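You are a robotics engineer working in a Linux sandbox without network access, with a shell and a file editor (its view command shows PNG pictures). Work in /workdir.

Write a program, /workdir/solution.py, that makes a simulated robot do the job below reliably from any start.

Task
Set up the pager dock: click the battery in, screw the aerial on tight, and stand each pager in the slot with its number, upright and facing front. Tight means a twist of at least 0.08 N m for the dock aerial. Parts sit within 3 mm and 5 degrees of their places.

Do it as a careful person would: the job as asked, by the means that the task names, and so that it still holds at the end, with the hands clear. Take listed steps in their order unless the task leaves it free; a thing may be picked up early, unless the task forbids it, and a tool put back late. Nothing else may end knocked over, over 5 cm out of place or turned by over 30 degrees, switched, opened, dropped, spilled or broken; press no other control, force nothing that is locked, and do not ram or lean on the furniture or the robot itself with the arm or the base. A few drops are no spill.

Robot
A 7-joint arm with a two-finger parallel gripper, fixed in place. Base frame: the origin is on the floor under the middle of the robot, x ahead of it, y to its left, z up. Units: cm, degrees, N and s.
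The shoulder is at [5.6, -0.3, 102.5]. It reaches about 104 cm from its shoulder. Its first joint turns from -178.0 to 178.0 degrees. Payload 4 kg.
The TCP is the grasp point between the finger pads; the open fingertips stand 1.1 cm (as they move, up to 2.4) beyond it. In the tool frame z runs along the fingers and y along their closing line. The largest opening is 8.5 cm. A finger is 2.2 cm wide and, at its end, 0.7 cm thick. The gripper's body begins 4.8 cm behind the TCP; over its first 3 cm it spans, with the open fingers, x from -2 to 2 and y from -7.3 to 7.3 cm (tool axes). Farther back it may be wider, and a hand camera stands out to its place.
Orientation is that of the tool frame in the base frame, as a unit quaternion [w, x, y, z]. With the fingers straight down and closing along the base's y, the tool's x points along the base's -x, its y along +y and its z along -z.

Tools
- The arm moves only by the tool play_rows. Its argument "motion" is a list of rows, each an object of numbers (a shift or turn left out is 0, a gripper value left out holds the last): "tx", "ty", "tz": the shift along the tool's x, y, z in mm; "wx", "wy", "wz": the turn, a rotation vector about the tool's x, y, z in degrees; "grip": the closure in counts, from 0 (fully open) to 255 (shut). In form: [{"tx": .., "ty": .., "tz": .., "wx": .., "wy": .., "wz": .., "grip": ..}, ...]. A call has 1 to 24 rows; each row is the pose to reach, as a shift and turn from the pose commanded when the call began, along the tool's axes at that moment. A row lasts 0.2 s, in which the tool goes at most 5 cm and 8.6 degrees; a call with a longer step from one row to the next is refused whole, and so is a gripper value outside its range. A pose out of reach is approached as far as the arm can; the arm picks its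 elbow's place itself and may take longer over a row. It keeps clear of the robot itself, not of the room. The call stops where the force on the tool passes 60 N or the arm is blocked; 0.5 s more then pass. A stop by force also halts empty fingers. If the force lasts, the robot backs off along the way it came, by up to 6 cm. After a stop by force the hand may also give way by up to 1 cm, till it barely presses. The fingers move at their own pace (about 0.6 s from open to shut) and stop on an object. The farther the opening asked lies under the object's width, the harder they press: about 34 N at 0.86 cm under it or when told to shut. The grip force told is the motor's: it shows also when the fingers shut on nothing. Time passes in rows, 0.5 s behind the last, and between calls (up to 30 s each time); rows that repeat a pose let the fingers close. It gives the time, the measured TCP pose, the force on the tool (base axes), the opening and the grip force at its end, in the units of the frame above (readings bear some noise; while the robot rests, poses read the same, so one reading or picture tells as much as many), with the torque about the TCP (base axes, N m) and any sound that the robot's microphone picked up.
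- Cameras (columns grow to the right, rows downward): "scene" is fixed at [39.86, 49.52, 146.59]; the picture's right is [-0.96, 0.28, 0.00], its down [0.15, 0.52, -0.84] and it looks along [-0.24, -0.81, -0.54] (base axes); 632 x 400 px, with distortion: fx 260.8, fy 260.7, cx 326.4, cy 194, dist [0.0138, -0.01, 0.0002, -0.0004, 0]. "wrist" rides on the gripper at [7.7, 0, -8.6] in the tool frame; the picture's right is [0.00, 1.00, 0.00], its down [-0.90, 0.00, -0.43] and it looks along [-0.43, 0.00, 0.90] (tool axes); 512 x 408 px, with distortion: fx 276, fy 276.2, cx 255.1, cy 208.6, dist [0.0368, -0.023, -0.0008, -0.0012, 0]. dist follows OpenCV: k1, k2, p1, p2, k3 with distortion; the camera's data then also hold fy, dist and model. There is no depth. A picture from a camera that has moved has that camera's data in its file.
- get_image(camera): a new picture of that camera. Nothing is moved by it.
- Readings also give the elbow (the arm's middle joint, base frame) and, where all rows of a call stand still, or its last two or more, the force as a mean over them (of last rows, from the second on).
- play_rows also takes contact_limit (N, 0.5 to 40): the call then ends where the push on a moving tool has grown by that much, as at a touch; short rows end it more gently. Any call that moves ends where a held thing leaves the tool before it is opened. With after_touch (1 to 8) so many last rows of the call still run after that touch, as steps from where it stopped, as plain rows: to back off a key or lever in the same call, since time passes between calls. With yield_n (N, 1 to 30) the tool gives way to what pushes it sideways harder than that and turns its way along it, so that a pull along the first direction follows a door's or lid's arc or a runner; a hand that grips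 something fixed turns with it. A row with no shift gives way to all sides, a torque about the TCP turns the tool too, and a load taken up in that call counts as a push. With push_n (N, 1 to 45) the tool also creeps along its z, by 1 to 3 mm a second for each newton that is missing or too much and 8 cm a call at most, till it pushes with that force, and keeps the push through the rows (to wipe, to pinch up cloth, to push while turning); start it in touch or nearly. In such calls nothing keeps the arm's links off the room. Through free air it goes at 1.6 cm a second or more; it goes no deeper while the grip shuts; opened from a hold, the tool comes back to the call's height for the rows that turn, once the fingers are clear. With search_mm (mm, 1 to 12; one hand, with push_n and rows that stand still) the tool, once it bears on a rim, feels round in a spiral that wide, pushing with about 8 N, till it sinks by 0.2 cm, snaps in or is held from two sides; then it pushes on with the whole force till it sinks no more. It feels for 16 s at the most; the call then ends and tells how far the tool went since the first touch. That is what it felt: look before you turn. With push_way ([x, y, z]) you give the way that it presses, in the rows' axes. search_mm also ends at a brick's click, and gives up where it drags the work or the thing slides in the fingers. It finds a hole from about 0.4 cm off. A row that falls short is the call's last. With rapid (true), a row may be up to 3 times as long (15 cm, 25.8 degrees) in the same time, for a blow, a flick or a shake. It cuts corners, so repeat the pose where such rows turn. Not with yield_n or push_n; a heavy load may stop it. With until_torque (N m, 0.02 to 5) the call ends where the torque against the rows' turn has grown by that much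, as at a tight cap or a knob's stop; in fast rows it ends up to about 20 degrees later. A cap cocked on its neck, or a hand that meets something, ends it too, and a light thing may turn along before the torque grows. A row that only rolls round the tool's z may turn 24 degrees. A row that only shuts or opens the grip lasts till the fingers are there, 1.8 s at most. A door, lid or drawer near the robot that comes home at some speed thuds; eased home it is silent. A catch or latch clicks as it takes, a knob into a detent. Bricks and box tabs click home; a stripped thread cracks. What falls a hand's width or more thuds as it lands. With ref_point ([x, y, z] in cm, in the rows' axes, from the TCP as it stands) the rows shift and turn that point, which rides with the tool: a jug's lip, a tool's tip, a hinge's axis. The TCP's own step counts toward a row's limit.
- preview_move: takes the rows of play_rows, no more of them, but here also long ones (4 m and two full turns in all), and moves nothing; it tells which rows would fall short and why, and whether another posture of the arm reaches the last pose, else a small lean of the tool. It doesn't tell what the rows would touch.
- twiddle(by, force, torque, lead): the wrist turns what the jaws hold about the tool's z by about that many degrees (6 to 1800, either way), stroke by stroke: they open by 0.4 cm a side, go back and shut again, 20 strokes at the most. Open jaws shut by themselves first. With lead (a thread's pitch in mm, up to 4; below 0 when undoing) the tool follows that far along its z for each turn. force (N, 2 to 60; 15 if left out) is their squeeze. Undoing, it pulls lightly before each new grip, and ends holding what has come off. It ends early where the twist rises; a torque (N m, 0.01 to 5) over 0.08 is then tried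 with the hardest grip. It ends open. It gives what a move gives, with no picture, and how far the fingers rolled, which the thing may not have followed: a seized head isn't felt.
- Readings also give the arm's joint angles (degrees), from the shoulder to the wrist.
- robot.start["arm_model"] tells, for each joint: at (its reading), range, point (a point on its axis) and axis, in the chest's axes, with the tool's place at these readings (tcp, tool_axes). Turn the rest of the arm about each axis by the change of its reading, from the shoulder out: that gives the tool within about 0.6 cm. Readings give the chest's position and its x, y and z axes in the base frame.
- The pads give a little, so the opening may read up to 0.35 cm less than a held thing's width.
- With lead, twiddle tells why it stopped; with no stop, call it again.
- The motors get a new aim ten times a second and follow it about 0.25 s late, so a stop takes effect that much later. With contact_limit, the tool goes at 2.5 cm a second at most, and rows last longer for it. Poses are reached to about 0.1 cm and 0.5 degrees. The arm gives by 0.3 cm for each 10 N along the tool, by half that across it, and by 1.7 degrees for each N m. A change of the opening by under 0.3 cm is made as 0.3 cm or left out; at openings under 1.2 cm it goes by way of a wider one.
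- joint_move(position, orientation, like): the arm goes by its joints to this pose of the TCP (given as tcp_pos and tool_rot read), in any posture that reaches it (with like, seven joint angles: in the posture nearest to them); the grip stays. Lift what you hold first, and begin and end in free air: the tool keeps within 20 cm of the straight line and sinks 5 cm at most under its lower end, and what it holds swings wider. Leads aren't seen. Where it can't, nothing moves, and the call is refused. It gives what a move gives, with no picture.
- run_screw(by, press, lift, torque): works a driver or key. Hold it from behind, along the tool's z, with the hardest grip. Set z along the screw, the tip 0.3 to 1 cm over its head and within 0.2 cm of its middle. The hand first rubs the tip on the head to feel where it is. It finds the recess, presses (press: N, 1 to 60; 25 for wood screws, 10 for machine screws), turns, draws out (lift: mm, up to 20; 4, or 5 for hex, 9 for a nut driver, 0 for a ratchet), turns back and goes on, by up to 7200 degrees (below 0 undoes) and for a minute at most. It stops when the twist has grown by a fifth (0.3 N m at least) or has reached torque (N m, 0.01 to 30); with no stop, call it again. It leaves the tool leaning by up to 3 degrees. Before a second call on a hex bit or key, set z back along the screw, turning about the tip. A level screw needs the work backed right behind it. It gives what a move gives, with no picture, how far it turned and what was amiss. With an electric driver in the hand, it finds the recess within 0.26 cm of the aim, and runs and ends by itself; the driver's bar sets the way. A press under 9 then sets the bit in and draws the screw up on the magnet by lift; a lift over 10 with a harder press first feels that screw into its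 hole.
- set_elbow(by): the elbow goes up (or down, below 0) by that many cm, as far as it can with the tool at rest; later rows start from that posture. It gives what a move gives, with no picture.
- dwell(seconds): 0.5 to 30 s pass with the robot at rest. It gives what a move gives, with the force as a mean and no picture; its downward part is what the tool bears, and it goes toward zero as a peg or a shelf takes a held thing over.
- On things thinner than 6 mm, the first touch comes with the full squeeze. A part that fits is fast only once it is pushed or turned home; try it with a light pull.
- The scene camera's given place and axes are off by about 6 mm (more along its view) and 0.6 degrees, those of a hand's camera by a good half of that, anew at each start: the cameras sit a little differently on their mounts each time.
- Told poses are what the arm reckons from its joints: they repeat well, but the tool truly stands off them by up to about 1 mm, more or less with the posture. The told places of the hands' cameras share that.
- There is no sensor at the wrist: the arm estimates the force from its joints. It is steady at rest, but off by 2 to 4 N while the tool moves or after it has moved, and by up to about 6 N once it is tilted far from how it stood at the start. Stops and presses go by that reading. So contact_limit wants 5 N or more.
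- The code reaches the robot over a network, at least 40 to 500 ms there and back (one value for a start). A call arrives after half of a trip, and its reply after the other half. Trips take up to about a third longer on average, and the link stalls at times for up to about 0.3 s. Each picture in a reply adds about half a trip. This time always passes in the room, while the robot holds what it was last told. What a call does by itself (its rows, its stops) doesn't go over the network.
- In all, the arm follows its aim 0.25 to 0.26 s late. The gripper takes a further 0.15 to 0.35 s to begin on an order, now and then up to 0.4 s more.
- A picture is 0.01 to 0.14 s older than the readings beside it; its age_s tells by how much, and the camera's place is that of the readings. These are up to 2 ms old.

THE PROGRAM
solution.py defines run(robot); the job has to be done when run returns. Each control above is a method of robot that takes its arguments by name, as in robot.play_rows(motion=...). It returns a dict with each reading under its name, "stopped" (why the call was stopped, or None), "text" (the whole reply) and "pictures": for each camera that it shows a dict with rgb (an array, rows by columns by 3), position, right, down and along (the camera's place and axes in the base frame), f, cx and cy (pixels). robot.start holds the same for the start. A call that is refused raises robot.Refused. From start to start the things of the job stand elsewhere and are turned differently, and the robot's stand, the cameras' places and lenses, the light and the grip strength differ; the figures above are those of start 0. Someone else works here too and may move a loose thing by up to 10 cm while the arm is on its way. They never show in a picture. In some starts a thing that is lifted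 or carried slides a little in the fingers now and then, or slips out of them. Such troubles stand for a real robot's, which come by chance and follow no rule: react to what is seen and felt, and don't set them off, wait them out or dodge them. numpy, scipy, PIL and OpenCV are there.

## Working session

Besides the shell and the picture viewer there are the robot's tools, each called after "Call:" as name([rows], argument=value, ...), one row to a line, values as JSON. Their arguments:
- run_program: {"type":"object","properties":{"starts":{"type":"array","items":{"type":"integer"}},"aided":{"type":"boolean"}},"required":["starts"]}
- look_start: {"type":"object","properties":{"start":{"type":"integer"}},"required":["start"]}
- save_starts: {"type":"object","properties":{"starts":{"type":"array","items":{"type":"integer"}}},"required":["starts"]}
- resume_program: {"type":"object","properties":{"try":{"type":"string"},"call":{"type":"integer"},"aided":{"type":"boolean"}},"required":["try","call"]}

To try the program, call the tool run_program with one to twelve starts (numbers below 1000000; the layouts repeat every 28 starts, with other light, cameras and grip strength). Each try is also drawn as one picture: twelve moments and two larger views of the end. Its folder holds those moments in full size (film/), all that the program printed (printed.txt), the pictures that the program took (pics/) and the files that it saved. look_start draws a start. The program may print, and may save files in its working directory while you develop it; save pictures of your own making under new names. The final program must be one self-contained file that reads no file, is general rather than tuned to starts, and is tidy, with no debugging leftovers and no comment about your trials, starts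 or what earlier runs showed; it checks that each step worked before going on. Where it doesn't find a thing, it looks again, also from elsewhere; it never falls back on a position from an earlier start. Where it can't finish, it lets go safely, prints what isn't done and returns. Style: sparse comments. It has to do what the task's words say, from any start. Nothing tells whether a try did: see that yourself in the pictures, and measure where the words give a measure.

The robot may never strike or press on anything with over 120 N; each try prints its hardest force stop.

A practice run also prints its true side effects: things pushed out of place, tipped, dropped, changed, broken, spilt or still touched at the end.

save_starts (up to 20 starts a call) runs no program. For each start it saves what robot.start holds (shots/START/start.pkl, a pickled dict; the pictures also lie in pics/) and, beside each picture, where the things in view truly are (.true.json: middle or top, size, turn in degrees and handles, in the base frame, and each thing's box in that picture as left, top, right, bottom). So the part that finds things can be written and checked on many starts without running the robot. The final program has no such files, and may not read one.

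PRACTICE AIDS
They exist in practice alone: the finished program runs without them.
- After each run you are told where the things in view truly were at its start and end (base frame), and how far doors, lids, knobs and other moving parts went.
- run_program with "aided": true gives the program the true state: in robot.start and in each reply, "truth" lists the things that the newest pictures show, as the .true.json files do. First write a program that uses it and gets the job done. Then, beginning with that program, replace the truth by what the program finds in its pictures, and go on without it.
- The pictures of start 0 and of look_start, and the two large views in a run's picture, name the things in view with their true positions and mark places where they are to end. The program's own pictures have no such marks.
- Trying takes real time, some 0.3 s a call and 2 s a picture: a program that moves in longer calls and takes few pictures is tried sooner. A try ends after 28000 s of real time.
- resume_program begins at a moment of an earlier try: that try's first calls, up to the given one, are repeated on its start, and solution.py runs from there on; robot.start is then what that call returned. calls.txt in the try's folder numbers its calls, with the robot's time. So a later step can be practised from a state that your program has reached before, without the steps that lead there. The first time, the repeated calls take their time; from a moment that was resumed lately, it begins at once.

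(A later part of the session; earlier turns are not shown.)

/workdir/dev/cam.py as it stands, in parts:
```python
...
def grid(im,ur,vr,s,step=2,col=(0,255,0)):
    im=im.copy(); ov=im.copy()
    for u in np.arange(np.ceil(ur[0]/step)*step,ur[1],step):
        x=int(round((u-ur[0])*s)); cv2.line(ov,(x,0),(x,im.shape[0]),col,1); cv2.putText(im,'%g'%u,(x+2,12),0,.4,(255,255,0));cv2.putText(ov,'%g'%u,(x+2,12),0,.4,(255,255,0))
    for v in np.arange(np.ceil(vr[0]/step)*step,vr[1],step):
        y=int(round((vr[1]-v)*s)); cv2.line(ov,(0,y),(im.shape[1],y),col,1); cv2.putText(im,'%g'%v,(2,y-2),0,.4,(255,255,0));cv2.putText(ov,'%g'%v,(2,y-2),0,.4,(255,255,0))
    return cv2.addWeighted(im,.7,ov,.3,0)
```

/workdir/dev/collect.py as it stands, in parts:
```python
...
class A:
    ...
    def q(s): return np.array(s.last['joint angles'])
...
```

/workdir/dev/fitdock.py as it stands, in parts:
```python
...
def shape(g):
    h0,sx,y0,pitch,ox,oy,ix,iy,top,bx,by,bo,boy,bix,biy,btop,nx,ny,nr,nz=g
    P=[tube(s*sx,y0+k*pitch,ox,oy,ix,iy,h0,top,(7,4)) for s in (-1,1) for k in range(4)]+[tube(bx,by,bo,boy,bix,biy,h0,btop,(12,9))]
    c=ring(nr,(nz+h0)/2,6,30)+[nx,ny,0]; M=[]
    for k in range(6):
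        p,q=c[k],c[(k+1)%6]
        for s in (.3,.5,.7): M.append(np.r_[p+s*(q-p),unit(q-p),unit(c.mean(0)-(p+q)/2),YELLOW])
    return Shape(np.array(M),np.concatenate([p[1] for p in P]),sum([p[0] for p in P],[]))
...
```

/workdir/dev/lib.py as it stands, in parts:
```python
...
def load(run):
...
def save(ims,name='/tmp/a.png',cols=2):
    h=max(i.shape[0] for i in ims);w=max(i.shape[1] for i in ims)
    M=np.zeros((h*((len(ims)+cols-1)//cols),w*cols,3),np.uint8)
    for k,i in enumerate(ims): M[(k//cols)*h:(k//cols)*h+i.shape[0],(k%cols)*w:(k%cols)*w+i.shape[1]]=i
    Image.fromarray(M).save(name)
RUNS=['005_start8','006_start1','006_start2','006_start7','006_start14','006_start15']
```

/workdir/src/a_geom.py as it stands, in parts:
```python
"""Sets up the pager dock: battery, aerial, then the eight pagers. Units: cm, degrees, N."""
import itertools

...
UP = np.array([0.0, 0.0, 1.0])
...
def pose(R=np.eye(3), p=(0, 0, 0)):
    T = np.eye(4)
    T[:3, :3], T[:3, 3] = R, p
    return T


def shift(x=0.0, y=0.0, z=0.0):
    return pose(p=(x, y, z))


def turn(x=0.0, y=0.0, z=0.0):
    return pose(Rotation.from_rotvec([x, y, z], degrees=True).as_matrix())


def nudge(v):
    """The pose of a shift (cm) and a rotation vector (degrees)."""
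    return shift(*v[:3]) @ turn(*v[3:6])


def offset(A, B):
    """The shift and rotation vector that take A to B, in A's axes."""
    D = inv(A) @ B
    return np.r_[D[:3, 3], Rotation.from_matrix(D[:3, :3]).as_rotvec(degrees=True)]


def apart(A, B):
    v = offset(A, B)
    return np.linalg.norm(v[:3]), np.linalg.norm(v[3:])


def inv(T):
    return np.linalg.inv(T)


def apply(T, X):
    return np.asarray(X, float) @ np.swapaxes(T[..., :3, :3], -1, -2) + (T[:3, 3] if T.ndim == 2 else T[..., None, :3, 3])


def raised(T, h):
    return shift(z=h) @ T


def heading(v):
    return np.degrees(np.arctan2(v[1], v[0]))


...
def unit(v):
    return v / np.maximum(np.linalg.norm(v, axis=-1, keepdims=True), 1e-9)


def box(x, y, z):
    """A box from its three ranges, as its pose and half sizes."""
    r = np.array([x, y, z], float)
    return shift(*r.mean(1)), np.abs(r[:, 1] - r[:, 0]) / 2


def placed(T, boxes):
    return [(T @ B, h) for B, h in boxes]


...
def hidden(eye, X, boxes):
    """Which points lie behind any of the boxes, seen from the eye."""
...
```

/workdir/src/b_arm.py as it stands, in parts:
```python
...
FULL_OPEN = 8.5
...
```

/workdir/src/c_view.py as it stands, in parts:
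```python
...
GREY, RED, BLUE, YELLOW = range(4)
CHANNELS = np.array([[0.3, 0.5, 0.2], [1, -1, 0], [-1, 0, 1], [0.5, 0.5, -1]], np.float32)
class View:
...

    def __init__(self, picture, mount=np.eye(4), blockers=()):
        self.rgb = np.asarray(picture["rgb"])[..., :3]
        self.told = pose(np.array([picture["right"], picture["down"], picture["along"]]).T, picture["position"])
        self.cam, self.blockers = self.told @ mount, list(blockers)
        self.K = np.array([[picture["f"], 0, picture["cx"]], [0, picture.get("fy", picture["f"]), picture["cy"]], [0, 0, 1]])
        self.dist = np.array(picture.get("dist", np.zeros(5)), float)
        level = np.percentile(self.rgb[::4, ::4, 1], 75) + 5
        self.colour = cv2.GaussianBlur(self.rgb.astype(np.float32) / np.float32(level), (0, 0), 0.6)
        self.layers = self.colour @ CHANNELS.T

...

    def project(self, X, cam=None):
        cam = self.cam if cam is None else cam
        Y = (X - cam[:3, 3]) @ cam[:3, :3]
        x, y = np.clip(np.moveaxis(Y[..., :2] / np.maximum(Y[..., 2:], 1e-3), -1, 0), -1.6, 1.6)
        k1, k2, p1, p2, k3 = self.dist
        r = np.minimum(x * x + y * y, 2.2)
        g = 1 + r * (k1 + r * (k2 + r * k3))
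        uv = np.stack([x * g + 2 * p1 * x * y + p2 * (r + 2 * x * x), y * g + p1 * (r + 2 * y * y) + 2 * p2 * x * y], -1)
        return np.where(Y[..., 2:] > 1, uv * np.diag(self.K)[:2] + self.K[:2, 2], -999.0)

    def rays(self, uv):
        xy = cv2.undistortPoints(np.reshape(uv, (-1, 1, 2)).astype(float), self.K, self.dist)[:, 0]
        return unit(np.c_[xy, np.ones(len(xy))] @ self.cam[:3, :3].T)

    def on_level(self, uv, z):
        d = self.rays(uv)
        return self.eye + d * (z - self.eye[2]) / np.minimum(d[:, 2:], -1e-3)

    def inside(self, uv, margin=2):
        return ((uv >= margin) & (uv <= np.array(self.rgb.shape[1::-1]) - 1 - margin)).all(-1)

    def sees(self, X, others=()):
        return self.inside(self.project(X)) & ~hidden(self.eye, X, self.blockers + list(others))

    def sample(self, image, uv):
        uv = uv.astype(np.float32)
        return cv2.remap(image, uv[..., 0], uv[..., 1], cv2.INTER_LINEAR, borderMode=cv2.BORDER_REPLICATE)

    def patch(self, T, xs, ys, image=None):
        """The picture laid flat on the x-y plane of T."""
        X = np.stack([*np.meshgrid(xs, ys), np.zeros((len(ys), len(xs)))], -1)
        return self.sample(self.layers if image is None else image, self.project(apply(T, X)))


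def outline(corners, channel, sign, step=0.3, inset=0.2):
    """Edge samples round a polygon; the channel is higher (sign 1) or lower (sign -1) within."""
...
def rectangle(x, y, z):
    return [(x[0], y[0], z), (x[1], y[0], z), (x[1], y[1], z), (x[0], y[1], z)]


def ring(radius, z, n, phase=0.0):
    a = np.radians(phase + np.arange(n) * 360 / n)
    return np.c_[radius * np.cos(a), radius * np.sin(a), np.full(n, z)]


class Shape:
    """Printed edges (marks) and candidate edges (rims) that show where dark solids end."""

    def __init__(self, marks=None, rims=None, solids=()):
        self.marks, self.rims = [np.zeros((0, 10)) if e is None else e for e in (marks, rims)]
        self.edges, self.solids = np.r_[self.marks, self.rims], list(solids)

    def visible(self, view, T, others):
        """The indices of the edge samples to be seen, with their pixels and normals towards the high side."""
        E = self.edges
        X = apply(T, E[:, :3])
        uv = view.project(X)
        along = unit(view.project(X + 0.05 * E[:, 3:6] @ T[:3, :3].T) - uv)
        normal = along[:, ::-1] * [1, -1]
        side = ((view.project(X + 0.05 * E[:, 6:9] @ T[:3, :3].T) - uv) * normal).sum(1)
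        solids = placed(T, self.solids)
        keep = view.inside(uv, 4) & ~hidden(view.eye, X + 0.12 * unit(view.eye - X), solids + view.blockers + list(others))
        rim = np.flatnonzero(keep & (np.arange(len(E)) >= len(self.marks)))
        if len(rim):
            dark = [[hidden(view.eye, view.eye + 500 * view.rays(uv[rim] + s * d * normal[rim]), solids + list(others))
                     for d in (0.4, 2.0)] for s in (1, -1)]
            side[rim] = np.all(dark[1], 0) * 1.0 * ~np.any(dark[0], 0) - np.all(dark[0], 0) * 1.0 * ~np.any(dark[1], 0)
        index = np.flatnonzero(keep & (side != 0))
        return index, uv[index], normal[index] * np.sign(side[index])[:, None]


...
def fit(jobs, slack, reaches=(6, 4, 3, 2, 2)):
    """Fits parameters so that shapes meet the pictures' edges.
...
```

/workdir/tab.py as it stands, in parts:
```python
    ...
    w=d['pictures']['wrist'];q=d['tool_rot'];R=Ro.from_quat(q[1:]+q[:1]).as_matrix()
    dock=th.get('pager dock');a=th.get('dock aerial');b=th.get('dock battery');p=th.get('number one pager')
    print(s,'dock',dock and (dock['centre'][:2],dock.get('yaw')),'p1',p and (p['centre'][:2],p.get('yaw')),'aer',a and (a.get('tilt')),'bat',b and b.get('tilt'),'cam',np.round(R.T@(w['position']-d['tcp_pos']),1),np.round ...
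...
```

```bash
cd /workdir/dev; cat >> lib.py <<'E'
NUM=dict(one=1,two=2,three=3,four=4,five=5,six=6,seven=7,eight=8)
def calibrated():
    cal=pickle.load(open('/workdir/dev/cal2.pkl','rb'))
    for k,run in enumerate(RUNS):
        st,V,tr=load(run)
        for w in V: w.cam=w.told@nudge(cal[k][4:])
        yield run,st,V,tr,90.9+cal[k][2]
E
cat > t.py <<'E'
from lib import *
from cam import grid
face=Shape(np.r_[outline(rectangle((-1.7,1.7),(-.3,3.15),.75),GREY,1),outline(rectangle((-1.87,1.87),(3.55,4.3),.75),RED,1)])
acc={n:[] for n in range(1,9)}; bat=[]; aer={0:[],97:[]}; offs=[]
xs,ys=np.arange(-3,3,.025),np.arange(5.2,-5.2,-.025)
for run,st,V,tr,z0 in calibrated():
    for name,t in tr.items():
        T=shift(t['centre'][0],t['centre'][1],z0)@turn(z=t.get('yaw',0))
        if name.startswith('number'):
            T=raised(T,.75)
            for w in V:
                if not w.sees(apply(T,rectangle((-2,2),(-4.5,4.5),.75))).all(): continue
                v,sh=fit([(w,face,[],lambda v:(T@shift(v[0],v[1])@turn(z=v[2]),w.cam))],[1,1,3],(3,2,2))
                if sh>.8:
                    offs.append(v); p=w.patch(T@shift(v[0],v[1],.75)@turn(z=v[2]),xs,ys,w.colour); acc[NUM[name.split()[1]]].append(p)
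        if name=='dock battery':
            for w in V:
                if w.sees(apply(T,rectangle((-3,3),(-2,2),2.2))).all(): bat.append(w.patch(raised(T,2.2)@turn(z=90),xs,ys,w.colour))
        if name=='dock aerial':
            print(t)
            for w in V:
                c=np.array(t['centre'])
                if w.sees(c+np.array([[0,0,-3.5],[0,0,3.5],[3,0,0],[-3,0,0]])*(1 if t['tilt']==0 else [1,1,.3])).all():
                    if t['tilt']==0:
                        d=w.eye-c
                        if np.hypot(*d[:2])>.5*d[2]: aer[0].append(w.patch(shift(*c)@turn(z=heading(d)+90)@turn(x=90),xs,ys,w.colour))
                    else: aer[97].append(w.patch(shift(*c)@turn(z=t['yaw']),xs,ys,w.colour))
print(np.round(np.mean(offs,0),3),np.round(np.std(offs,0),3),len(offs))
G=lambda p:grid((255*np.clip(p/1.3,0,1)**.7).astype(np.uint8),(-3,3),(-5.2,5.2),40,1)
M={n:np.median(acc[n],0) for n in acc}; pickle.dump(M,open('faces.pkl','wb'))
save([G(M[n]) for n in M]+[G(np.median(bat,0))]+[G(a) for a in aer[0][:3]+aer[97][1::3][:4]],cols=8)
A=np.mean(list(M.values()),0); g=A@CHANNELS[0]; r=A@CHANNELS[1]; yl=A@CHANNELS[3]
def edges(prof,ax):
    d=np.abs(np.gradient(prof)); return [round(float(ax[i]),3) for i in range(1,len(d)-1) if d[i]>=d[i-1] and d[i]>d[i+1] and d[i]>.25*d.max()]
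row=lambda im,a,b:im[(ys>a)&(ys<b)].mean(0); col=lambda im,a,b:im[:,(np.abs(xs)>a)&(np.abs(xs)<b)].mean(1)
print('label x',edges(row(g,.2,2.8),xs),'y',edges(col(g,1.1,1.4),ys)); print('red x',edges(row(r,3.7,4.1),xs),'y',edges(col(r,0,1.4),ys)); print('gold',edges(row(yl,-4.4,-4.1),xs),edges(col(yl,.6,.9),ys))
E
python3 t.py
```

```text
{'name': 'dock aerial', 'centre': [40.2, -55.5, 94.4], 'size': [2.2, 2.2, 7.0], 'yaw': 180.0, 'tilt': 0, 'foot_top_z': [90.9, 97.9]}
{'name': 'dock aerial', 'centre': [59.9, -18.2, 91.8], 'size': [2.2, 2.2, 7.0], 'yaw': 73.0, 'tilt': 97, 'foot_top_z': [90.1, 93.5]}
{'name': 'dock aerial', 'centre': [36.6, -60.1, 94.4], 'size': [2.2, 2.2, 7.0], 'yaw': -153.0, 'tilt': 0, 'foot_top_z': [90.9, 97.9]}
{'name': 'dock aerial', 'centre': [63.2, -12.3, 91.8], 'size': [2.2, 2.2, 7.0], 'yaw': 100.0, 'tilt': 97, 'foot_top_z': [90.1, 93.5]}
{'name': 'dock aerial', 'centre': [44.6, -51.5, 91.8], 'size': [2.2, 2.2, 7.0], 'yaw': 83.0, 'tilt': 97, 'foot_top_z': [90.1, 93.5]}
{'name': 'dock aerial', 'centre': [62.7, -17.7, 94.4], 'size': [2.2, 2.2, 7.0], 'yaw': -163.0, 'tilt': 0, 'foot_top_z': [90.9, 97.9]}
[ 0.003 -0.048 -0.038] [0.051 0.046 0.262] 145
label x [-2.175, -1.65, -0.65, 0.1, 0.625, 1.65, 2.175] y [4.6, 3.125, -0.225, -0.675, -1.225, -4.55]
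red x [-2.05, -1.85, -1.8, 1.75, 1.85] y [4.6, 4.2, 3.525]
gold [-2.225, -2.1, -1.95, -0.9, -0.6, -0.5, -0.425, 0.5, 0.925, 0.975, 1.925, 2.025, 2.2, 2.275] [4.65, 4.55, 4.225, 3.6, 3.525, 3.075, -3.725, -3.825, -4.3, -4.425, -4.525, -4.675]
```

View /tmp/a.png

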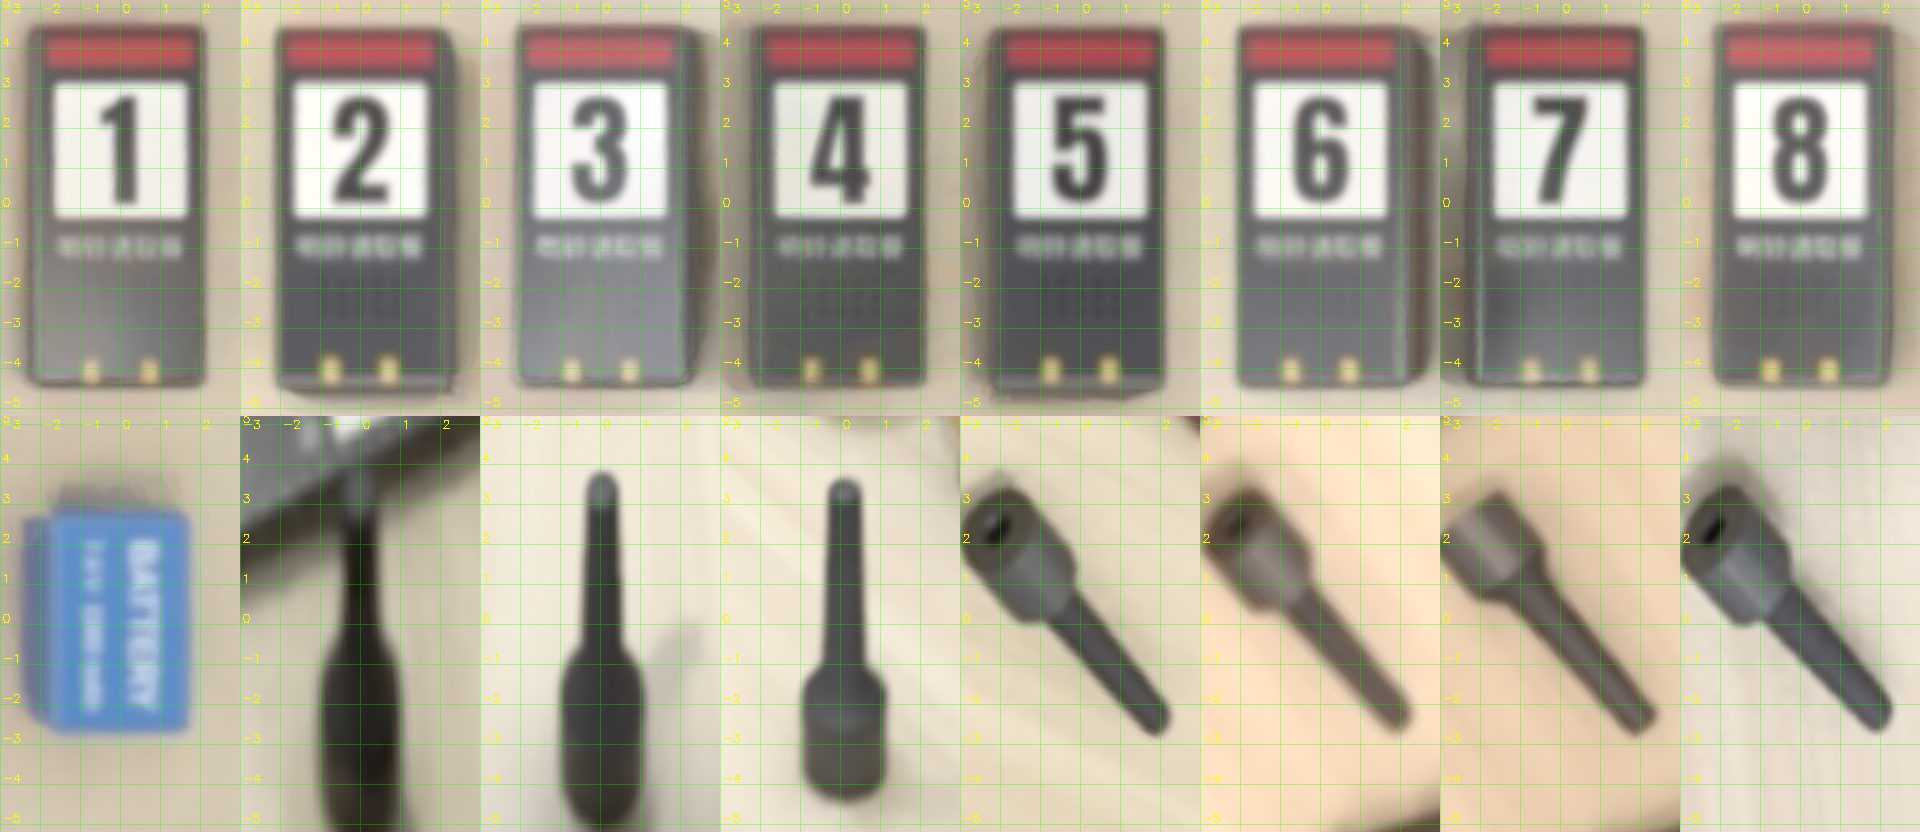

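```bash
cd /workdir/dev; python3 - <<'E'
from lib import *
M=pickle.load(open('faces.pkl','rb')); xs,ys=np.arange(-3,3,.025),np.arange(5.2,-5.2,-.025)
X=np.linspace(-.9,.9,10); Y=np.linspace(2.7,0.1,14); rows=[[] for _ in Y]
for n in range(1,9):
    g=(M[n]@CHANNELS[0]).astype(np.float32); U,V=np.meshgrid((X+3)/.025,(5.2-(Y+.048))/.025)
    p=cv2.remap(g,U.astype(np.float32),V.astype(np.float32),cv2.INTER_LINEAR); p=(p.max()-p)/(p.max()-p.min())
    for r,l in zip(rows,p): r.append(''.join('.:+#'[int(round(v*3))] for v in l))
txt='\n'.join(' '.join(r) for r in rows); print(txt)
open('/workdir/src/d_parts.py','w').write('''# ---------------------------------------------------------------- the parts' shapes

PLATE_TOP, SLEEVE_TOP, BAY_TOP = 2.2, 4.4, 2.9
SLOTS = {n + 1: (3.6 if n >= 4 else -3.6, -7.78 + 3.4 * (n % 4)) for n in range(8)}
BAY, STUD = (-3.0, 7.54), (5.5, 7.73)
DOCK_BOXES = [box((-9, 9), (-10, 10), (0, PLATE_TOP)), box((-6.2, -1), (-8.85, 3.5), (0, SLEEVE_TOP)),
              box((1, 6.2), (-8.85, 3.5), (0, SLEEVE_TOP)), box((-6.1, 0.1), (5.4, 9.7), (0, BAY_TOP)),
              box((5.1, 5.9), (7.3, 8.1), (0, 3.4))]
PAGER_BOXES = [box((-2.25, 2.25), (-4.6, 4.6), (-0.75, 0.75))]  # y towards the top end, z out of the face
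BATTERY_BOXES = [box((-2.75, 2.75), (-1.75, 1.75), (-1.1, 1.1))]  # x along the lettering
AERIAL_BOXES = [box((-1.05, 1.05), (-1.05, 1.05), (0, 2)), box((-0.5, 0.5), (-0.5, 0.5), (2, 7))]
AERIAL_LYING = shift(z=1.09) @ turn(x=-97)  # on its side, the tip towards +y
LABEL = np.array(rectangle((-1.65, 1.65), (-0.27, 3.08), 0.75))
RED_BAR = np.array(rectangle((-1.83, 1.83), (3.48, 4.16), 0.75))
DIGITS = """
'''+txt+'''
"""


def standardised(a):
    a = np.ravel(a) - np.mean(a)
    return a / (np.linalg.norm(a) + 1e-6)


DIGIT_INK = np.array([standardised([".:+#".index(c) for row in DIGITS.split()[n::8] for c in row]) for n in range(8)])


def rim(corners, channel=GREY, step=0.5):
    return outline(corners, channel, 0, step, inset=0.3)


def dock_shape():
    rims, solids = [], []
    for (x, y), a, b, wall, top in ([(c, 2.58, 1.06, 0.27, SLEEVE_TOP) for c in SLOTS.values()]
                                    + [(BAY, 3.12, 2.12, 0.31, BAY_TOP)]):
        z = (PLATE_TOP, top)
        for s in (-1, 1):
            solids += [box((x + s * a, x + s * (a - wall)), (y - b, y + b), z),
                       box((x - a, x + a), (y + s * b, y + s * (b - wall)), z)]
        rims += [rim(rectangle((x - a + w, x + a - w), (y - b + w, y + b - w), h)) for w in (0, wall) for h in z]
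    return Shape(outline(ring(0.77, 2.45, 6, 30) + [*STUD, 0], YELLOW, 1), np.concatenate(rims), solids)


def block_rims(half, channel, step):
    x, y, z = half
    sides = [[(-x, s, -z), (x, s, -z), (x, s, z), (-x, s, z)] for s in (-y, y)]
    rims = np.concatenate([rim(c, channel, step) for c in sides + [rectangle((-x, x), (-y, y), s) for s in (-z, z)]])
    return np.unique(np.round(rims[:, :3], 3), axis=0, return_index=True)[1], rims


def block_shape(boxes, channel, sign, rounding, marks=None):
    index, rims = block_rims(boxes[0][1] - rounding, channel, 0.3)
    return Shape(marks, rims[index], [(boxes[0][0], boxes[0][1] - rounding)], sign)


def finger_shape():
    rows = []
    for s in (-1, 1):
        y = s * (FULL_OPEN / 2 + 0.043)
        rows += [(-1.1, y, z, 0, 0, 1, -1, 0, 0, GREY) for z in np.linspace(-2.4, 0.5, 20)]
        rows += [(x, y, 1.16, 1, 0, 0, 0, 0, 1, GREY) for x in np.linspace(-0.5, 0.5, 10)]
        rows += [(0.865, y + s * k, 1.16, 0, 1, 0, 0, 0, 1, GREY) for k in np.linspace(0.2, 0.55, 6)]
    return Shape(np.array(rows))


def aerial_shape(view, T):
    """The aerial's outline as this view sees it."""
    eye = apply(inv(T), view.eye)
    facing, rows = heading(eye), []

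    def add(r, z, angle, limb):
        out = np.array([np.cos(np.radians(angle)), np.sin(np.radians(angle)), 0])
        rows.append(np.r_[r * out + z * UP, UP if limb else np.cross(UP, out), out, GREY])

    for r, z in [(1.08, z) for z in np.arange(0.2, 1.9, 0.2)] + [(0.63 - 0.034 * z, z) for z in np.arange(2.3, 6.7, 0.2)]:
        for s in (-1, 1):
            add(r, z, facing + s * np.degrees(np.arccos(min(r / np.hypot(*eye[:2]), 1))), True)
    for r, z, top in ((1.08, 0, False), (1.08, 2, True), (0.38, 6.95, True)):
        far = (eye[2] > z) == top
        for a in np.linspace(-72, 72, 13 if r > 1 else 5):
            add(r, z, facing + a + 180 * far, False)
    E = np.array(rows)
    beyond = eye + 3 * (E[:, :3] - eye)
    on_base = E[:, 2] < 2.01
    covered = np.where(on_base, hidden(eye, beyond, [(AERIAL_BOXES[1][0], AERIAL_BOXES[1][1] + [0.2, 0.2, -0.1])]),
                       hidden(eye, beyond, [(AERIAL_BOXES[0][0], AERIAL_BOXES[0][1] + 0.15)]))
    return Shape(E[~covered])


DOCK = dock_shape()
FINGERS = finger_shape()
BATTERY = block_shape(BATTERY_BOXES, BLUE, 1, 0.02)
PAGER_FACE = Shape(np.concatenate(
    [outline(LABEL, GREY, 1, 0.2), outline(RED_BAR, RED, 1, 0.25)]
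    + [outline(rectangle((s * 0.5, s * 0.93), (-4.4, -3.8), 0.75), YELLOW, 1, 0.15, 0.13) for s in (-1, 1)]),
    solids=PAGER_BOXES)
PAGER_BLOCK = block_shape(PAGER_BOXES, GREY, -1, 0.05)


''')
s=open('/workdir/src/c_view.py').read()
s=s.replace('''    """Printed edges (marks) and candidate edges (rims) that show where dark solids end."""

    def __init__(self, marks=None, rims=None, solids=()):''','''    """Printed edges (marks), and edges (rims) that show only where the solids stand out from what is behind."""

    def __init__(self, marks=None, rims=None, solids=(), sign=-1):''').replace("self.edges, self.solids = np.r_[self.marks, self.rims], list(solids)","self.edges, self.solids, self.sign = np.r_[self.marks, self.rims], list(solids), sign")
s=s.replace('''            dark = [[hidden(view.eye, view.eye + 500 * view.rays(uv[rim] + s * d * normal[rim]), solids + list(others))
                     for d in (0.4, 2.0)] for s in (1, -1)]
            side[rim] = np.all(dark[1], 0) * 1.0 * ~np.any(dark[0], 0) - np.all(dark[0], 0) * 1.0 * ~np.any(dark[1], 0)
''','''            beside = uv[rim] + np.array([0.4, 2, -0.4, -2])[:, None, None] * normal[rim]
            solid = hidden(view.eye, view.eye + 500 * view.rays(beside), solids + list(others)).reshape(2, 2, -1).sum(1)
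            side[rim] = self.sign * np.fix((solid[0] - solid[1]) / 2)
''')
open('/workdir/src/c_view.py','w').write(s)
E
cat > /workdir/src/e_find.py <<'E'
# ---------------------------------------------------------------- finding things in pictures

FLAT = (1.0, 1.0, 0, 0, 0, 5)
FREE = (1.0, 1.0, 1.0, 15, 15, 10)


def refine(views, shape, T, slack=FLAT, reaches=(4, 3, 2, 2), others=(), axes=None):
    """Fits a thing's pose, moving it along the given axes (the room's, if none) about its origin."""
    A = pose(np.eye(3) if axes is None else axes[:3, :3], T[:3, 3])
    used = np.flatnonzero(slack)
    spread, rest = np.eye(6)[used], inv(A) @ T

    def moved(v):
        return A @ nudge(v @ spread) @ rest

    jobs = [(w, shape(w, T) if callable(shape) else shape, others, lambda v, w=w: (moved(v), w.cam))
            for w in views if w.inside(w.project(T[:3, 3]), -60)]
    v, share = fit(jobs, np.array(slack)[used], reaches) if jobs else (np.zeros(len(used)), 0.0)
    return moved(v), share


def label_corners(view):
    """The corners of every white label with a red bar above it."""
    grey, found = view.layers[..., GREY], []
    bar = np.float32([[(x, 3.82) for x in np.linspace(-1.4, 1.4, 7)], [(x, 1.4) for x in (-1.3, 1.3, -1.2, 1.2, -1.1, 1.1, 1.3)]])
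    for level in (0.6, 0.45, 0.8, 0.3, 1.0, 1.2, 0.2):
        for c in cv2.findContours((grey > level).astype(np.uint8), cv2.RETR_LIST, cv2.CHAIN_APPROX_SIMPLE)[0]:
            area = cv2.contourArea(c, oriented=True)
            if not 130 < -area < 40000:
                continue
            hull = cv2.convexHull(c, clockwise=True)
            quad = cv2.approxPolyDP(hull, 0.045 * cv2.arcLength(hull, True), True)[:, 0].astype(np.float32)
            if len(quad) != 4 or not 0.7 < -area / cv2.contourArea(quad) < 1.35:
                continue
            if any(np.linalg.norm(quad.mean(0) - q.mean(0)) < 4 for q in found):
                continue
            redness = []
            for k in range(4):
                H = cv2.getPerspectiveTransform(np.float32(LABEL[:, :2]), np.roll(quad, k, 0))
                c = view.sample(view.colour, cv2.perspectiveTransform(bar, H))
                red = np.median((c[..., 0] - c[..., 1]) / (c[..., 0] + 0.08), 1)
                redness.append(red[0] - red[1])
            if max(redness) > 0.13:
                found.append(np.roll(quad, np.argmax(redness), 0))
    return found


def label_poses(view, quad):
    _, turns, shifts, _ = cv2.solvePnPGeneric(LABEL - 0.75 * UP, quad.astype(float), view.K, view.dist, flags=cv2.SOLVEPNP_IPPE)
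    return [view.cam @ pose(cv2.Rodrigues(r)[0], t.ravel()) @ shift(z=-0.75) for r, t in zip(turns, shifts)]


def read_digit(view, T):
    """How well each of the digits 1 to 8 matches a pager's label."""
    ink = view.patch(T @ shift(z=0.75), np.linspace(-0.9, 0.9, 10), np.linspace(2.7, 0.1, 14))[..., GREY]
    return DIGIT_INK @ standardised(-ink)


def find_pagers(view, table=None):
    """The pose and digit match of each pager whose label shows."""
    found = []
    for quad in label_corners(view):
        T, share = None, 0.0
        if table is not None:
            X = view.on_level(quad, table + 1.5)
            if np.abs(np.linalg.norm(X - np.roll(X, 1, 0), axis=1) - 3.2).max() < 0.7:
                up = X[2] + X[3] - X[0] - X[1] + np.cross(UP, X[1] + X[2] - X[0] - X[3])
                T, share = refine([view], PAGER_FACE, shift(*X.mean(0)) @ turn(z=heading(up) - 90) @ shift(*-LABEL.mean(0)))
        if share < 0.75:
            for start in label_poses(view, quad):
                loose, agree = refine([view], PAGER_FACE, start, (3, 3, 3, 20, 20, 20), (4, 3, 3, 2, 2))
                if agree > share + 0.15 * (T is not None and table is not None):
                    T, share = loose, agree
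        if share > 0.55 and view.sees(apply(T, LABEL * [0.6, 1, 1])).all():
            digits = read_digit(view, T)
            if digits.max() > 0.65:
                found.append((T, digits))
    return found


def find_dock(view, table):
    """The dock's pose by its plan view, or None."""
    res, size = 0.5, 180
    plan = np.ones((46, 42, 2), np.float32) * np.float32([0.85, 0.9])
    x, y = np.meshgrid((np.arange(42) - 20.5) * res, (np.arange(46) - 22.5) * res)
    plan[(np.abs(x) < 9) & (np.abs(y) < 10)] = (1, 0)
    for cx, cy, a, b, shade in [(*c, 2.7, 1.3, 0.4) for c in SLOTS.values()] + [(*BAY, 3.2, 2.2, 0.5), (*BAY, 2.6, 1.6, 0.9)]:
        plan[(np.abs(x - cx) < a) & (np.abs(y - cy) < b), 0] = shade
    plan[np.hypot(x - STUD[0], y - STUD[1]) < 0.8] = (0.6, 1.5)
    centre = view.on_level(view.K[:2, 2] * [1, 0.8], table + 3)[0]
    axis = (np.arange(size) - (size - 1) / 2) * res
    layers = np.dstack([view.layers[..., GREY], 4 * view.layers[..., YELLOW]]).clip(-1, 1.3)
    guesses = []
    for yaw in range(0, 360, 5):
        T = shift(*centre) @ turn(z=yaw)
        match = cv2.matchTemplate(view.patch(T, axis, axis, layers), plan, cv2.TM_CCOEFF_NORMED)
        _, score, _, (i, j) = cv2.minMaxLoc(match)
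        guesses.append((score, T @ shift(axis[i] + 20.5 * res, axis[j] + 22.5 * res, -3)))
    score, T = max(guesses, key=lambda g: g[0])
    if score < 0.45:
        return None
    T, share = max((refine([view], DOCK, T @ shift(y=dy), (2, 2, 2, 0, 0, 5), (7, 5, 4, 3, 2, 2)) for dy in (0, -1.2, 1.2)),
                   key=lambda f: f[1])
    return T if share > 0.5 and view.sees(apply(T, [(*STUD, 3), (*BAY, 3), (0, -4, 4)])).all() else None


def calibrate(views, dock, mount):
    """The hand camera's true mounting and the dock's pose, from the dock's and the open fingers' edges."""
    def camera(w, v):
        return w.told @ mount @ nudge(v[:6])

    def dock_at(v):
        return dock @ shift(*v[6:9]) @ turn(z=v[9])

    jobs = [(w, DOCK, (), lambda v, w=w: (dock_at(v), camera(w, v))) for w in views]
    jobs += [(w.unblocked(), FINGERS, (), lambda v, w=w: (w.tool, camera(w, v))) for w in views]
    v, share = fit(jobs, [0.4] * 6 + [1, 1, 1, 2], (7, 5, 4, 3, 2, 2, 2))
    return mount @ nudge(v[:6]), dock_at(v), share


def blobs(mask, least):
    n, labels, stats, _ = cv2.connectedComponentsWithStats(mask.astype(np.uint8))
    return [np.argwhere(labels == k)[:, ::-1].astype(float) for k in range(1, n) if stats[k, cv2.CC_STAT_AREA] >= least]


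def covered(view, boxes, grow=2):
    """The pixels that these boxes cover."""
    mask = np.zeros(view.rgb.shape[:2], np.uint8)
    for B, h in boxes:
        uv = view.project(apply(B, np.array(list(itertools.product((-1, 1), repeat=3))) * h))
        if (uv > -999).all():
            cv2.fillConvexPoly(mask, cv2.convexHull(np.round(uv).astype(np.int32)), 1)
    return cv2.dilate(mask, np.ones((2 * grow + 1,) * 2, np.uint8)) > 0


def seen_size(view, pixels, z):
    """The middle of a blob at height z, and its area across the line of sight."""
    X = view.on_level(pixels.mean(0), z)[0]
    depth = (X - view.eye) @ view.cam[:3, 2]
    return X, len(pixels) * (depth / view.K[0, 0]) ** 2 * depth / np.linalg.norm(X - view.eye)


def distinct(guesses, gap):
    kept = []
    for T in guesses:
        if not any(d < gap and a < 30 for d, a in (apart(T, K) for K in kept)):
            kept.append(T)
    return kept


def lettering(views, T):
    """Above 0 where the battery's large lettering lies on its +z face the right way round, below 0 if turned about."""
    contrast = []
    for w in views:
        if unit(w.eye - T[:3, 3]) @ T[:3, 2] > 0.4 and w.sees(apply(T, rectangle((-2, 2), (-1, 1), 1.1))).all():
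            c = w.patch(T @ shift(z=1.1), np.linspace(-2, 2, 25), np.array([0.5, 0.3, -0.3, -0.5]), w.colour)
            pale = (c[..., 0] / (c[..., 2] + 0.02)).mean(1)
            contrast.append(pale[:2].mean() - pale[2:].mean())
    return np.median(contrast) if contrast else 0.0


def find_battery(views, table, others):
    """The battery's pose as it lies on the table, or None."""
    spots = []
    for w in views:
        c = w.colour
        mask = (c[..., 2] - c[..., 0] > 0.3 * c[..., 2] + 0.03) & ~covered(w, w.blockers)
        for pixels in blobs(cv2.morphologyEx(mask.astype(np.uint8), cv2.MORPH_CLOSE, np.ones((7, 7))), 120):
            X, area = seen_size(w, pixels, table + 1.3)
            if 9 < area < 34:
                spots.append((w, shift(X[0], X[1], table)))
    best = (None, 0.6)
    for spot in distinct([T for _, T in spots], 1.5):
        first = next(w for w, T in spots if T is spot)
        for rest in (shift(z=1.1), shift(z=1.75) @ turn(x=90), shift(z=2.75) @ turn(y=90)):
            T, share = max((refine([first], BATTERY, spot @ turn(z=a) @ rest, (1, 1, 0, 0, 0, 20), (8, 6, 4, 2), others)
                            for a in range(0, 180, 30)), key=lambda f: f[1])
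            if share > 0.5:
                best = max(best, refine(views, BATTERY, T, others=others), key=lambda f: f[1])
            if share > 0.8:
                break
    if best[0] is None:
        return None
    return max((best[0] @ turn(*v) for v in ((0, 0, 0), (0, 0, 180), (180, 0, 0), (0, 180, 0))), key=lambda T: lettering(views, T))


def find_aerial(views, table, others):
    """The aerial's pose as it stands or lies on the table, or None."""
    guesses = []
    for w in views:
        grey = w.layers[..., GREY]
        mask = (grey < 0.55 * cv2.morphologyEx(grey, cv2.MORPH_CLOSE, np.ones((61, 61)))) & ~covered(w, w.blockers + others, 3)
        for pixels in blobs(mask, 80):
            X, area = seen_size(w, pixels, table + 1.5)
            if not 2.5 < area < 16:
                continue
            inner = np.zeros(mask.shape, np.uint8)
            inner[pixels[:, 1].astype(int), pixels[:, 0].astype(int)] = 1
            _, depth, _, thickest = cv2.minMaxLoc(cv2.distanceTransform(inner, cv2.DIST_L2, 5))
            base = w.on_level(np.array(thickest, float), table + 1.05)[0]
            if not 0.6 < depth * ((base - w.eye) @ w.cam[:3, 2]) / w.K[0, 0] < 1.6:
                continue
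            tip = w.on_level(pixels[np.linalg.norm(pixels - thickest, axis=1).argmax()], table + 0.5)[0]
            spot = shift(base[0], base[1], table)
            guesses.append((w, spot))
            if 4.5 < np.linalg.norm(tip - base) < 7.5:
                guesses.append((w, spot @ turn(z=heading(tip - base) - 90) @ shift(y=-1.1) @ AERIAL_LYING))
    rough = [refine([w], aerial_shape, T, (1, 1, 0, 0, 0, 8 * (T[2, 2] < 0.5)), (5, 3, 2), others) for w, T in guesses]
    best = (None, 0.6)
    for T in distinct([T for T, share in sorted(rough, key=lambda f: -f[1]) if share > 0.55], 1)[:6]:
        best = max(best, refine(views, aerial_shape, T, (1, 1, 0, 0, 0, 5 * (T[2, 2] < 0.5)), others=others), key=lambda f: f[1])
    return best[0]


def standing_points(a, b, table, known):
    """Points above the table that two views, a sideways step apart, agree on."""
    K, size = a.K, a.rgb.shape[1::-1]
    right = unit(b.eye - a.eye)
    down = unit(np.cross(a.cam[:3, 2], right))
    R = np.c_[right, down, np.cross(right, down)]
    flat, free = [], []
    for w in (a, b):
        maps = cv2.initUndistortRectifyMap(K, w.dist, R.T @ w.cam[:3, :3], K, size, cv2.CV_32FC1)
        flat.append(np.pad(cv2.remap(np.uint8(np.clip(w.colour * 170, 0, 255)), *maps, cv2.INTER_LINEAR), ((0, 0), (128, 0), (0, 0))))
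        free.append(cv2.remap(np.uint8(~covered(w, w.blockers + known, 5)), *maps, cv2.INTER_NEAREST) > 0)
    matcher = cv2.StereoSGBM_create(0, 128, 7, P1=600, P2=4000, disp12MaxDiff=1, uniquenessRatio=15, speckleWindowSize=120, speckleRange=1)
    shifts = matcher.compute(*flat)[:, 128:] / 16
    left, right = [f[:, 128:].astype(np.float32).mean(2) for f in flat]
    v, u = np.mgrid[:size[1], :size[0]].astype(np.float32)
    there = np.float32(u - shifts)
    other = cv2.remap(right, there, v, cv2.INTER_LINEAR)

    def spread(p, q):
        return cv2.blur(p * q, (9, 9)) - cv2.blur(p, (9, 9)) * cv2.blur(q, (9, 9))

    agree = spread(left, other) / np.sqrt(np.maximum(spread(left, left) * spread(other, other), 1))
    good = ((shifts > 5) & (agree > 0.9) & (np.abs(cv2.Sobel(left, cv2.CV_32F, 1, 0)) > 25) & free[0] & (there > 6)
            & (u < size[0] - 6) & (cv2.remap(np.uint8(free[1]), there, v, cv2.INTER_NEAREST) > 0))
    depth = K[0, 0] * np.linalg.norm(b.eye - a.eye) / shifts[good]
    X = a.eye + (np.c_[u[good], v[good], np.ones(len(depth))] @ inv(K).T * depth[:, None]) @ R.T
    return X[(X[:, 2] > table + 2) & (depth < 70)]


E
python3 - <<'E'
s=open('/workdir/src/c_view.py').read()
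s=s.replace('''    def __init__(self, picture, mount=np.eye(4), blockers=()):''','''    def __init__(self, picture, mount=np.eye(4), blockers=(), tool=None):''').replace("self.cam, self.blockers = self.told @ mount, list(blockers)","self.cam, self.blockers, self.tool = self.told @ mount, list(blockers), tool")
s=s.replace('''    def project(self''','''    def unblocked(self):
        twin = copy.copy(self)
        twin.blockers = []
        return twin

    def project(self''')
open('/workdir/src/c_view.py','w').write(s)
s=open('/workdir/src/a_geom.py').read().replace("import itertools","import copy\nimport itertools"); open('/workdir/src/a_geom.py','w').write(s)
E
cat > t.py <<'E'
from lib import *
cal=pickle.load(open('cal2.pkl','rb'))
for k,run in enumerate(RUNS):
    st,V,tr=load(run); t0=time.time()
    P=find_pagers(V[0]); z=np.median([T[2,3]-.75 for T,_ in P]); D=find_dock(V[0],z) 
    d=tr['pager dock']; Dt=shift(d['centre'][0],d['centre'][1],90.9)@turn(z=d['yaw'])
    print(run,len(P),round(z,2),None if D is None else np.round(offset(Dt,D),2),round(time.time()-t0,1))
    if D is None: D=find_dock(V[1],z)
    m,D,sh=calibrate(V[:4],D,np.eye(4)); print('  cal',np.round(offset(np.eye(4),m)-cal[k][4:],2),np.round(offset(Dt,D),2),round(sh,2),round(time.time()-t0,1))
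    err=[];marg=[];cnt=np.zeros(8,int);others=placed(D,DOCK_BOXES)
    for w in V:
        w.cam=w.told@m
        for T,dg in find_pagers(w,D[2,3]):
            n=dg.argmax()+1; t=tr['number %s pager'%list(NUM)[n-1]]; e=offset(shift(*t['centre'][:2],91.65)@turn(z=t['yaw']),T); err.append(e); marg.append(np.diff(np.sort(dg))[-1]); 
            if not cnt[n-1]: others+=placed(T,PAGER_BOXES)
            cnt[n-1]+=1
    print('  pagers',cnt,np.round(np.abs(err).max(0),2),round(min(marg),2),round(time.time()-t0,1))
    B=find_battery(V,D[2,3],others); t=tr['dock battery']; print('  bat',None if B is None else (np.round(offset(shift(*t['centre'])@turn(z=t['yaw']),B),2),lettering(V,B)),round(time.time()-t0,1))
    A=find_aerial(V,D[2,3],others); t=tr['dock aerial']; print('  aer',None if A is None else (np.round(apply(A,[0,0,3.5])-t['centre'],2),round(A[2,2],2),t['tilt'],refine(V,aerial_shape,A,others=others)[1]),round(time.time()-t0,1))
E
python3 t.py
```

```text
....:++... ..::+++:.. ..:+++:... ...:++++.. .:++++++.. ...:+++:.. .:++++++:. ..::+++...
...:##+... ..+####+:. .:+####+.. ...+###+.. .:#####+.. ..+####+.. .:######:. ..+####+..
..:###+... .:##++##:. .:##++##.. ...+###+.. .:##+:::.. .:+#++##:. .:+++###:. .:##++##:.
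..:+##+... .:##::##+. .:#+::##:. ..:####+.. .:##:::... .:##::++:. ....:+#+.. .:##::##:.
....+#+... .:#+::##:. ..::.+##:. ..:#++#+.. .:##+++:.. .:##:.::.. ....:##+.. .:##::##:.
....+#+... .:::::##:. ....+##+.. ..+#:+#+.. .:#####+.. .:##+++:.. ....+##:.. .:+####+..
....+#+... ....:+#+:. ....+##+.. ..+#:+#+.. .:++:+##:. .:#####+:. ...:+#+... ..+####+..
....+#+... ....:##:.. ....:+#+:. .:#+:+#+.. ..::.:##:. .:##++##:. ...:##:... .:##++##:.
....+#+... ...:##+... .:::.:##:. .:#+.+#+.. .:::.:##:. .:##::##:. ...+##:... .:##::##:.
....+#+... ..:+#+.... .+#+::##:. .+##+###:. .:#+::##:. .:##::##+. ...+#+.... .:##::##:.
....+#+:.. ..+##:.... .:#+::##:. .+######+. .:##::##:. .:##::##:. ..:##+.... .:##::##:.
....+#+... .:###+++:. .:##++#+:. .::::+##:. .:##+##+:. .:+##+##:. ..:##:.... .:######:.
....+#+... .:######:. .:+####:.. .....+#+.. ..+####:.. ..+####+.. ..+##:.... ..+####+..
....:++... .:::++++:. ..::+::... .....:+:.. ...::::... ...::::... ..:+:..... ...:++:...
005_start8 4 91.07 [-0.03 -0.52 -0.11  0.    0.    0.21] 0.6
  cal [-0.01  0.01 -0.    0.03  0.04 -0.04] [ 0.06  0.03 -0.18  0.    0.    0.14] 0.7 1.0
  pagers [1 4 0 1 3 1 0 1] [ 4.73  2.61  0.18  0.    0.   12.71] 0.04 1.4
  bat (array([ 0.24,  0.  , -0.18,  0.  ,  0.  , -0.07]), np.float32(0.2770847)) 1.8
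  aer (array([-0.  , -0.  , -0.18]), np.float64(1.0), 0, 0.9028622546503621) 2.1
006_start1 4 91.53 [-0.07  0.12  0.81  0.    0.    0.11] 0.6
  cal [-0.02  0.01  0.    0.03  0.06 -0.11] [ 0.04  0.1  -0.01  0.    0.    0.02] 0.76 1.1
  pagers [4 7 3 4 5 2 4 5] [0.16 0.21 0.01 0.   0.   0.56] 0.04 1.6
  bat (array([ 0.01, -0.21, -0.01,  0.  ,  0.  , -0.08]), np.float32(0.078835726)) 2.0
  aer (array([ 0.14, -0.08, -0.25]), np.float64(-0.12), 97, 0.7252396166134185) 2.6
006_start2 6 90.65 [ 0.05  0.45 -0.22  0.    0.   -0.05] 0.6
  cal [-0.01  0.    0.01 -0.    0.04  0.02] [ 0.01  0.03 -0.13  0.    0.   -0.  ] 0.8 1.1
  pagers [4 8 4 4 7 4 3 6] [ 0.24  0.45  0.7  23.06 10.6   0.62] 0.05 1.6
  bat (array([ 0.  ,  0.16, -0.13,  0.  ,  0.  , -0.37]), np.float32(0.2534801)) 1.7
  aer (array([-0.01, -0.06, -0.13]), np.float64(1.0), 0, 0.9587301587301588) 2.3
006_start7 6 91.31 [-0.42 -0.39  0.26  0.    0.   -0.21] 0.6
  cal [ 0.01 -0.    0.01 -0.03 -0.03  0.05] [ 0.04 -0.01 -0.17  0.    0.   -0.1 ] 0.77 1.1
  pagers [6 6 4 5 7 4 3 6] [0.2  0.16 0.17 0.   0.   0.79] 0.04 1.6
  bat (array([ 0.03,  0.05, -0.17,  0.  ,  0.  ,  0.76]), np.float32(0.23455745)) 2.0
  aer (array([ 0.12,  0.  , -0.41]), np.float64(-0.12), 97, 0.8261747062831055) 2.6
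006_start14 6 91.4 [0.04 0.17 0.44 0.   0.   0.19] 0.6
  cal [-0.   -0.01  0.02 -0.06  0.   -0.01] [-0.02  0.01 -0.13  0.    0.    0.05] 0.8 1.1
  pagers [6 5 4 5 7 3 3 5] [0.13 0.15 0.13 0.   0.   0.81] 0.04 1.5
  bat (array([-0.03,  0.14, -0.13,  0.  ,  0.  ,  2.31]), np.float32(0.26758412)) 1.9
  aer (array([ 0.14, -0.11, -0.37]), np.float64(-0.12), 97, 0.875) 2.5
006_start15 4 90.41 [-0.15 -0.08 -0.5   0.    0.    0.03] 0.6
  cal [-0.01 -0.01  0.01 -0.03  0.04  0.01] [ 0.    0.03 -0.09  0.    0.    0.  ] 0.77 1.0
  pagers [4 6 4 4 6 2 4 5] [0.19 0.12 0.09 0.   0.   0.69] 0.04 1.5
  bat (array([ 0.07,  0.02, -0.09,  0.  ,  0.  ,  0.49]), np.float32(0.169698)) 1.8
  aer (array([-0.03,  0.02, -0.09]), np.float64(1.0), 0, 0.9884250407759477) 2.4
```

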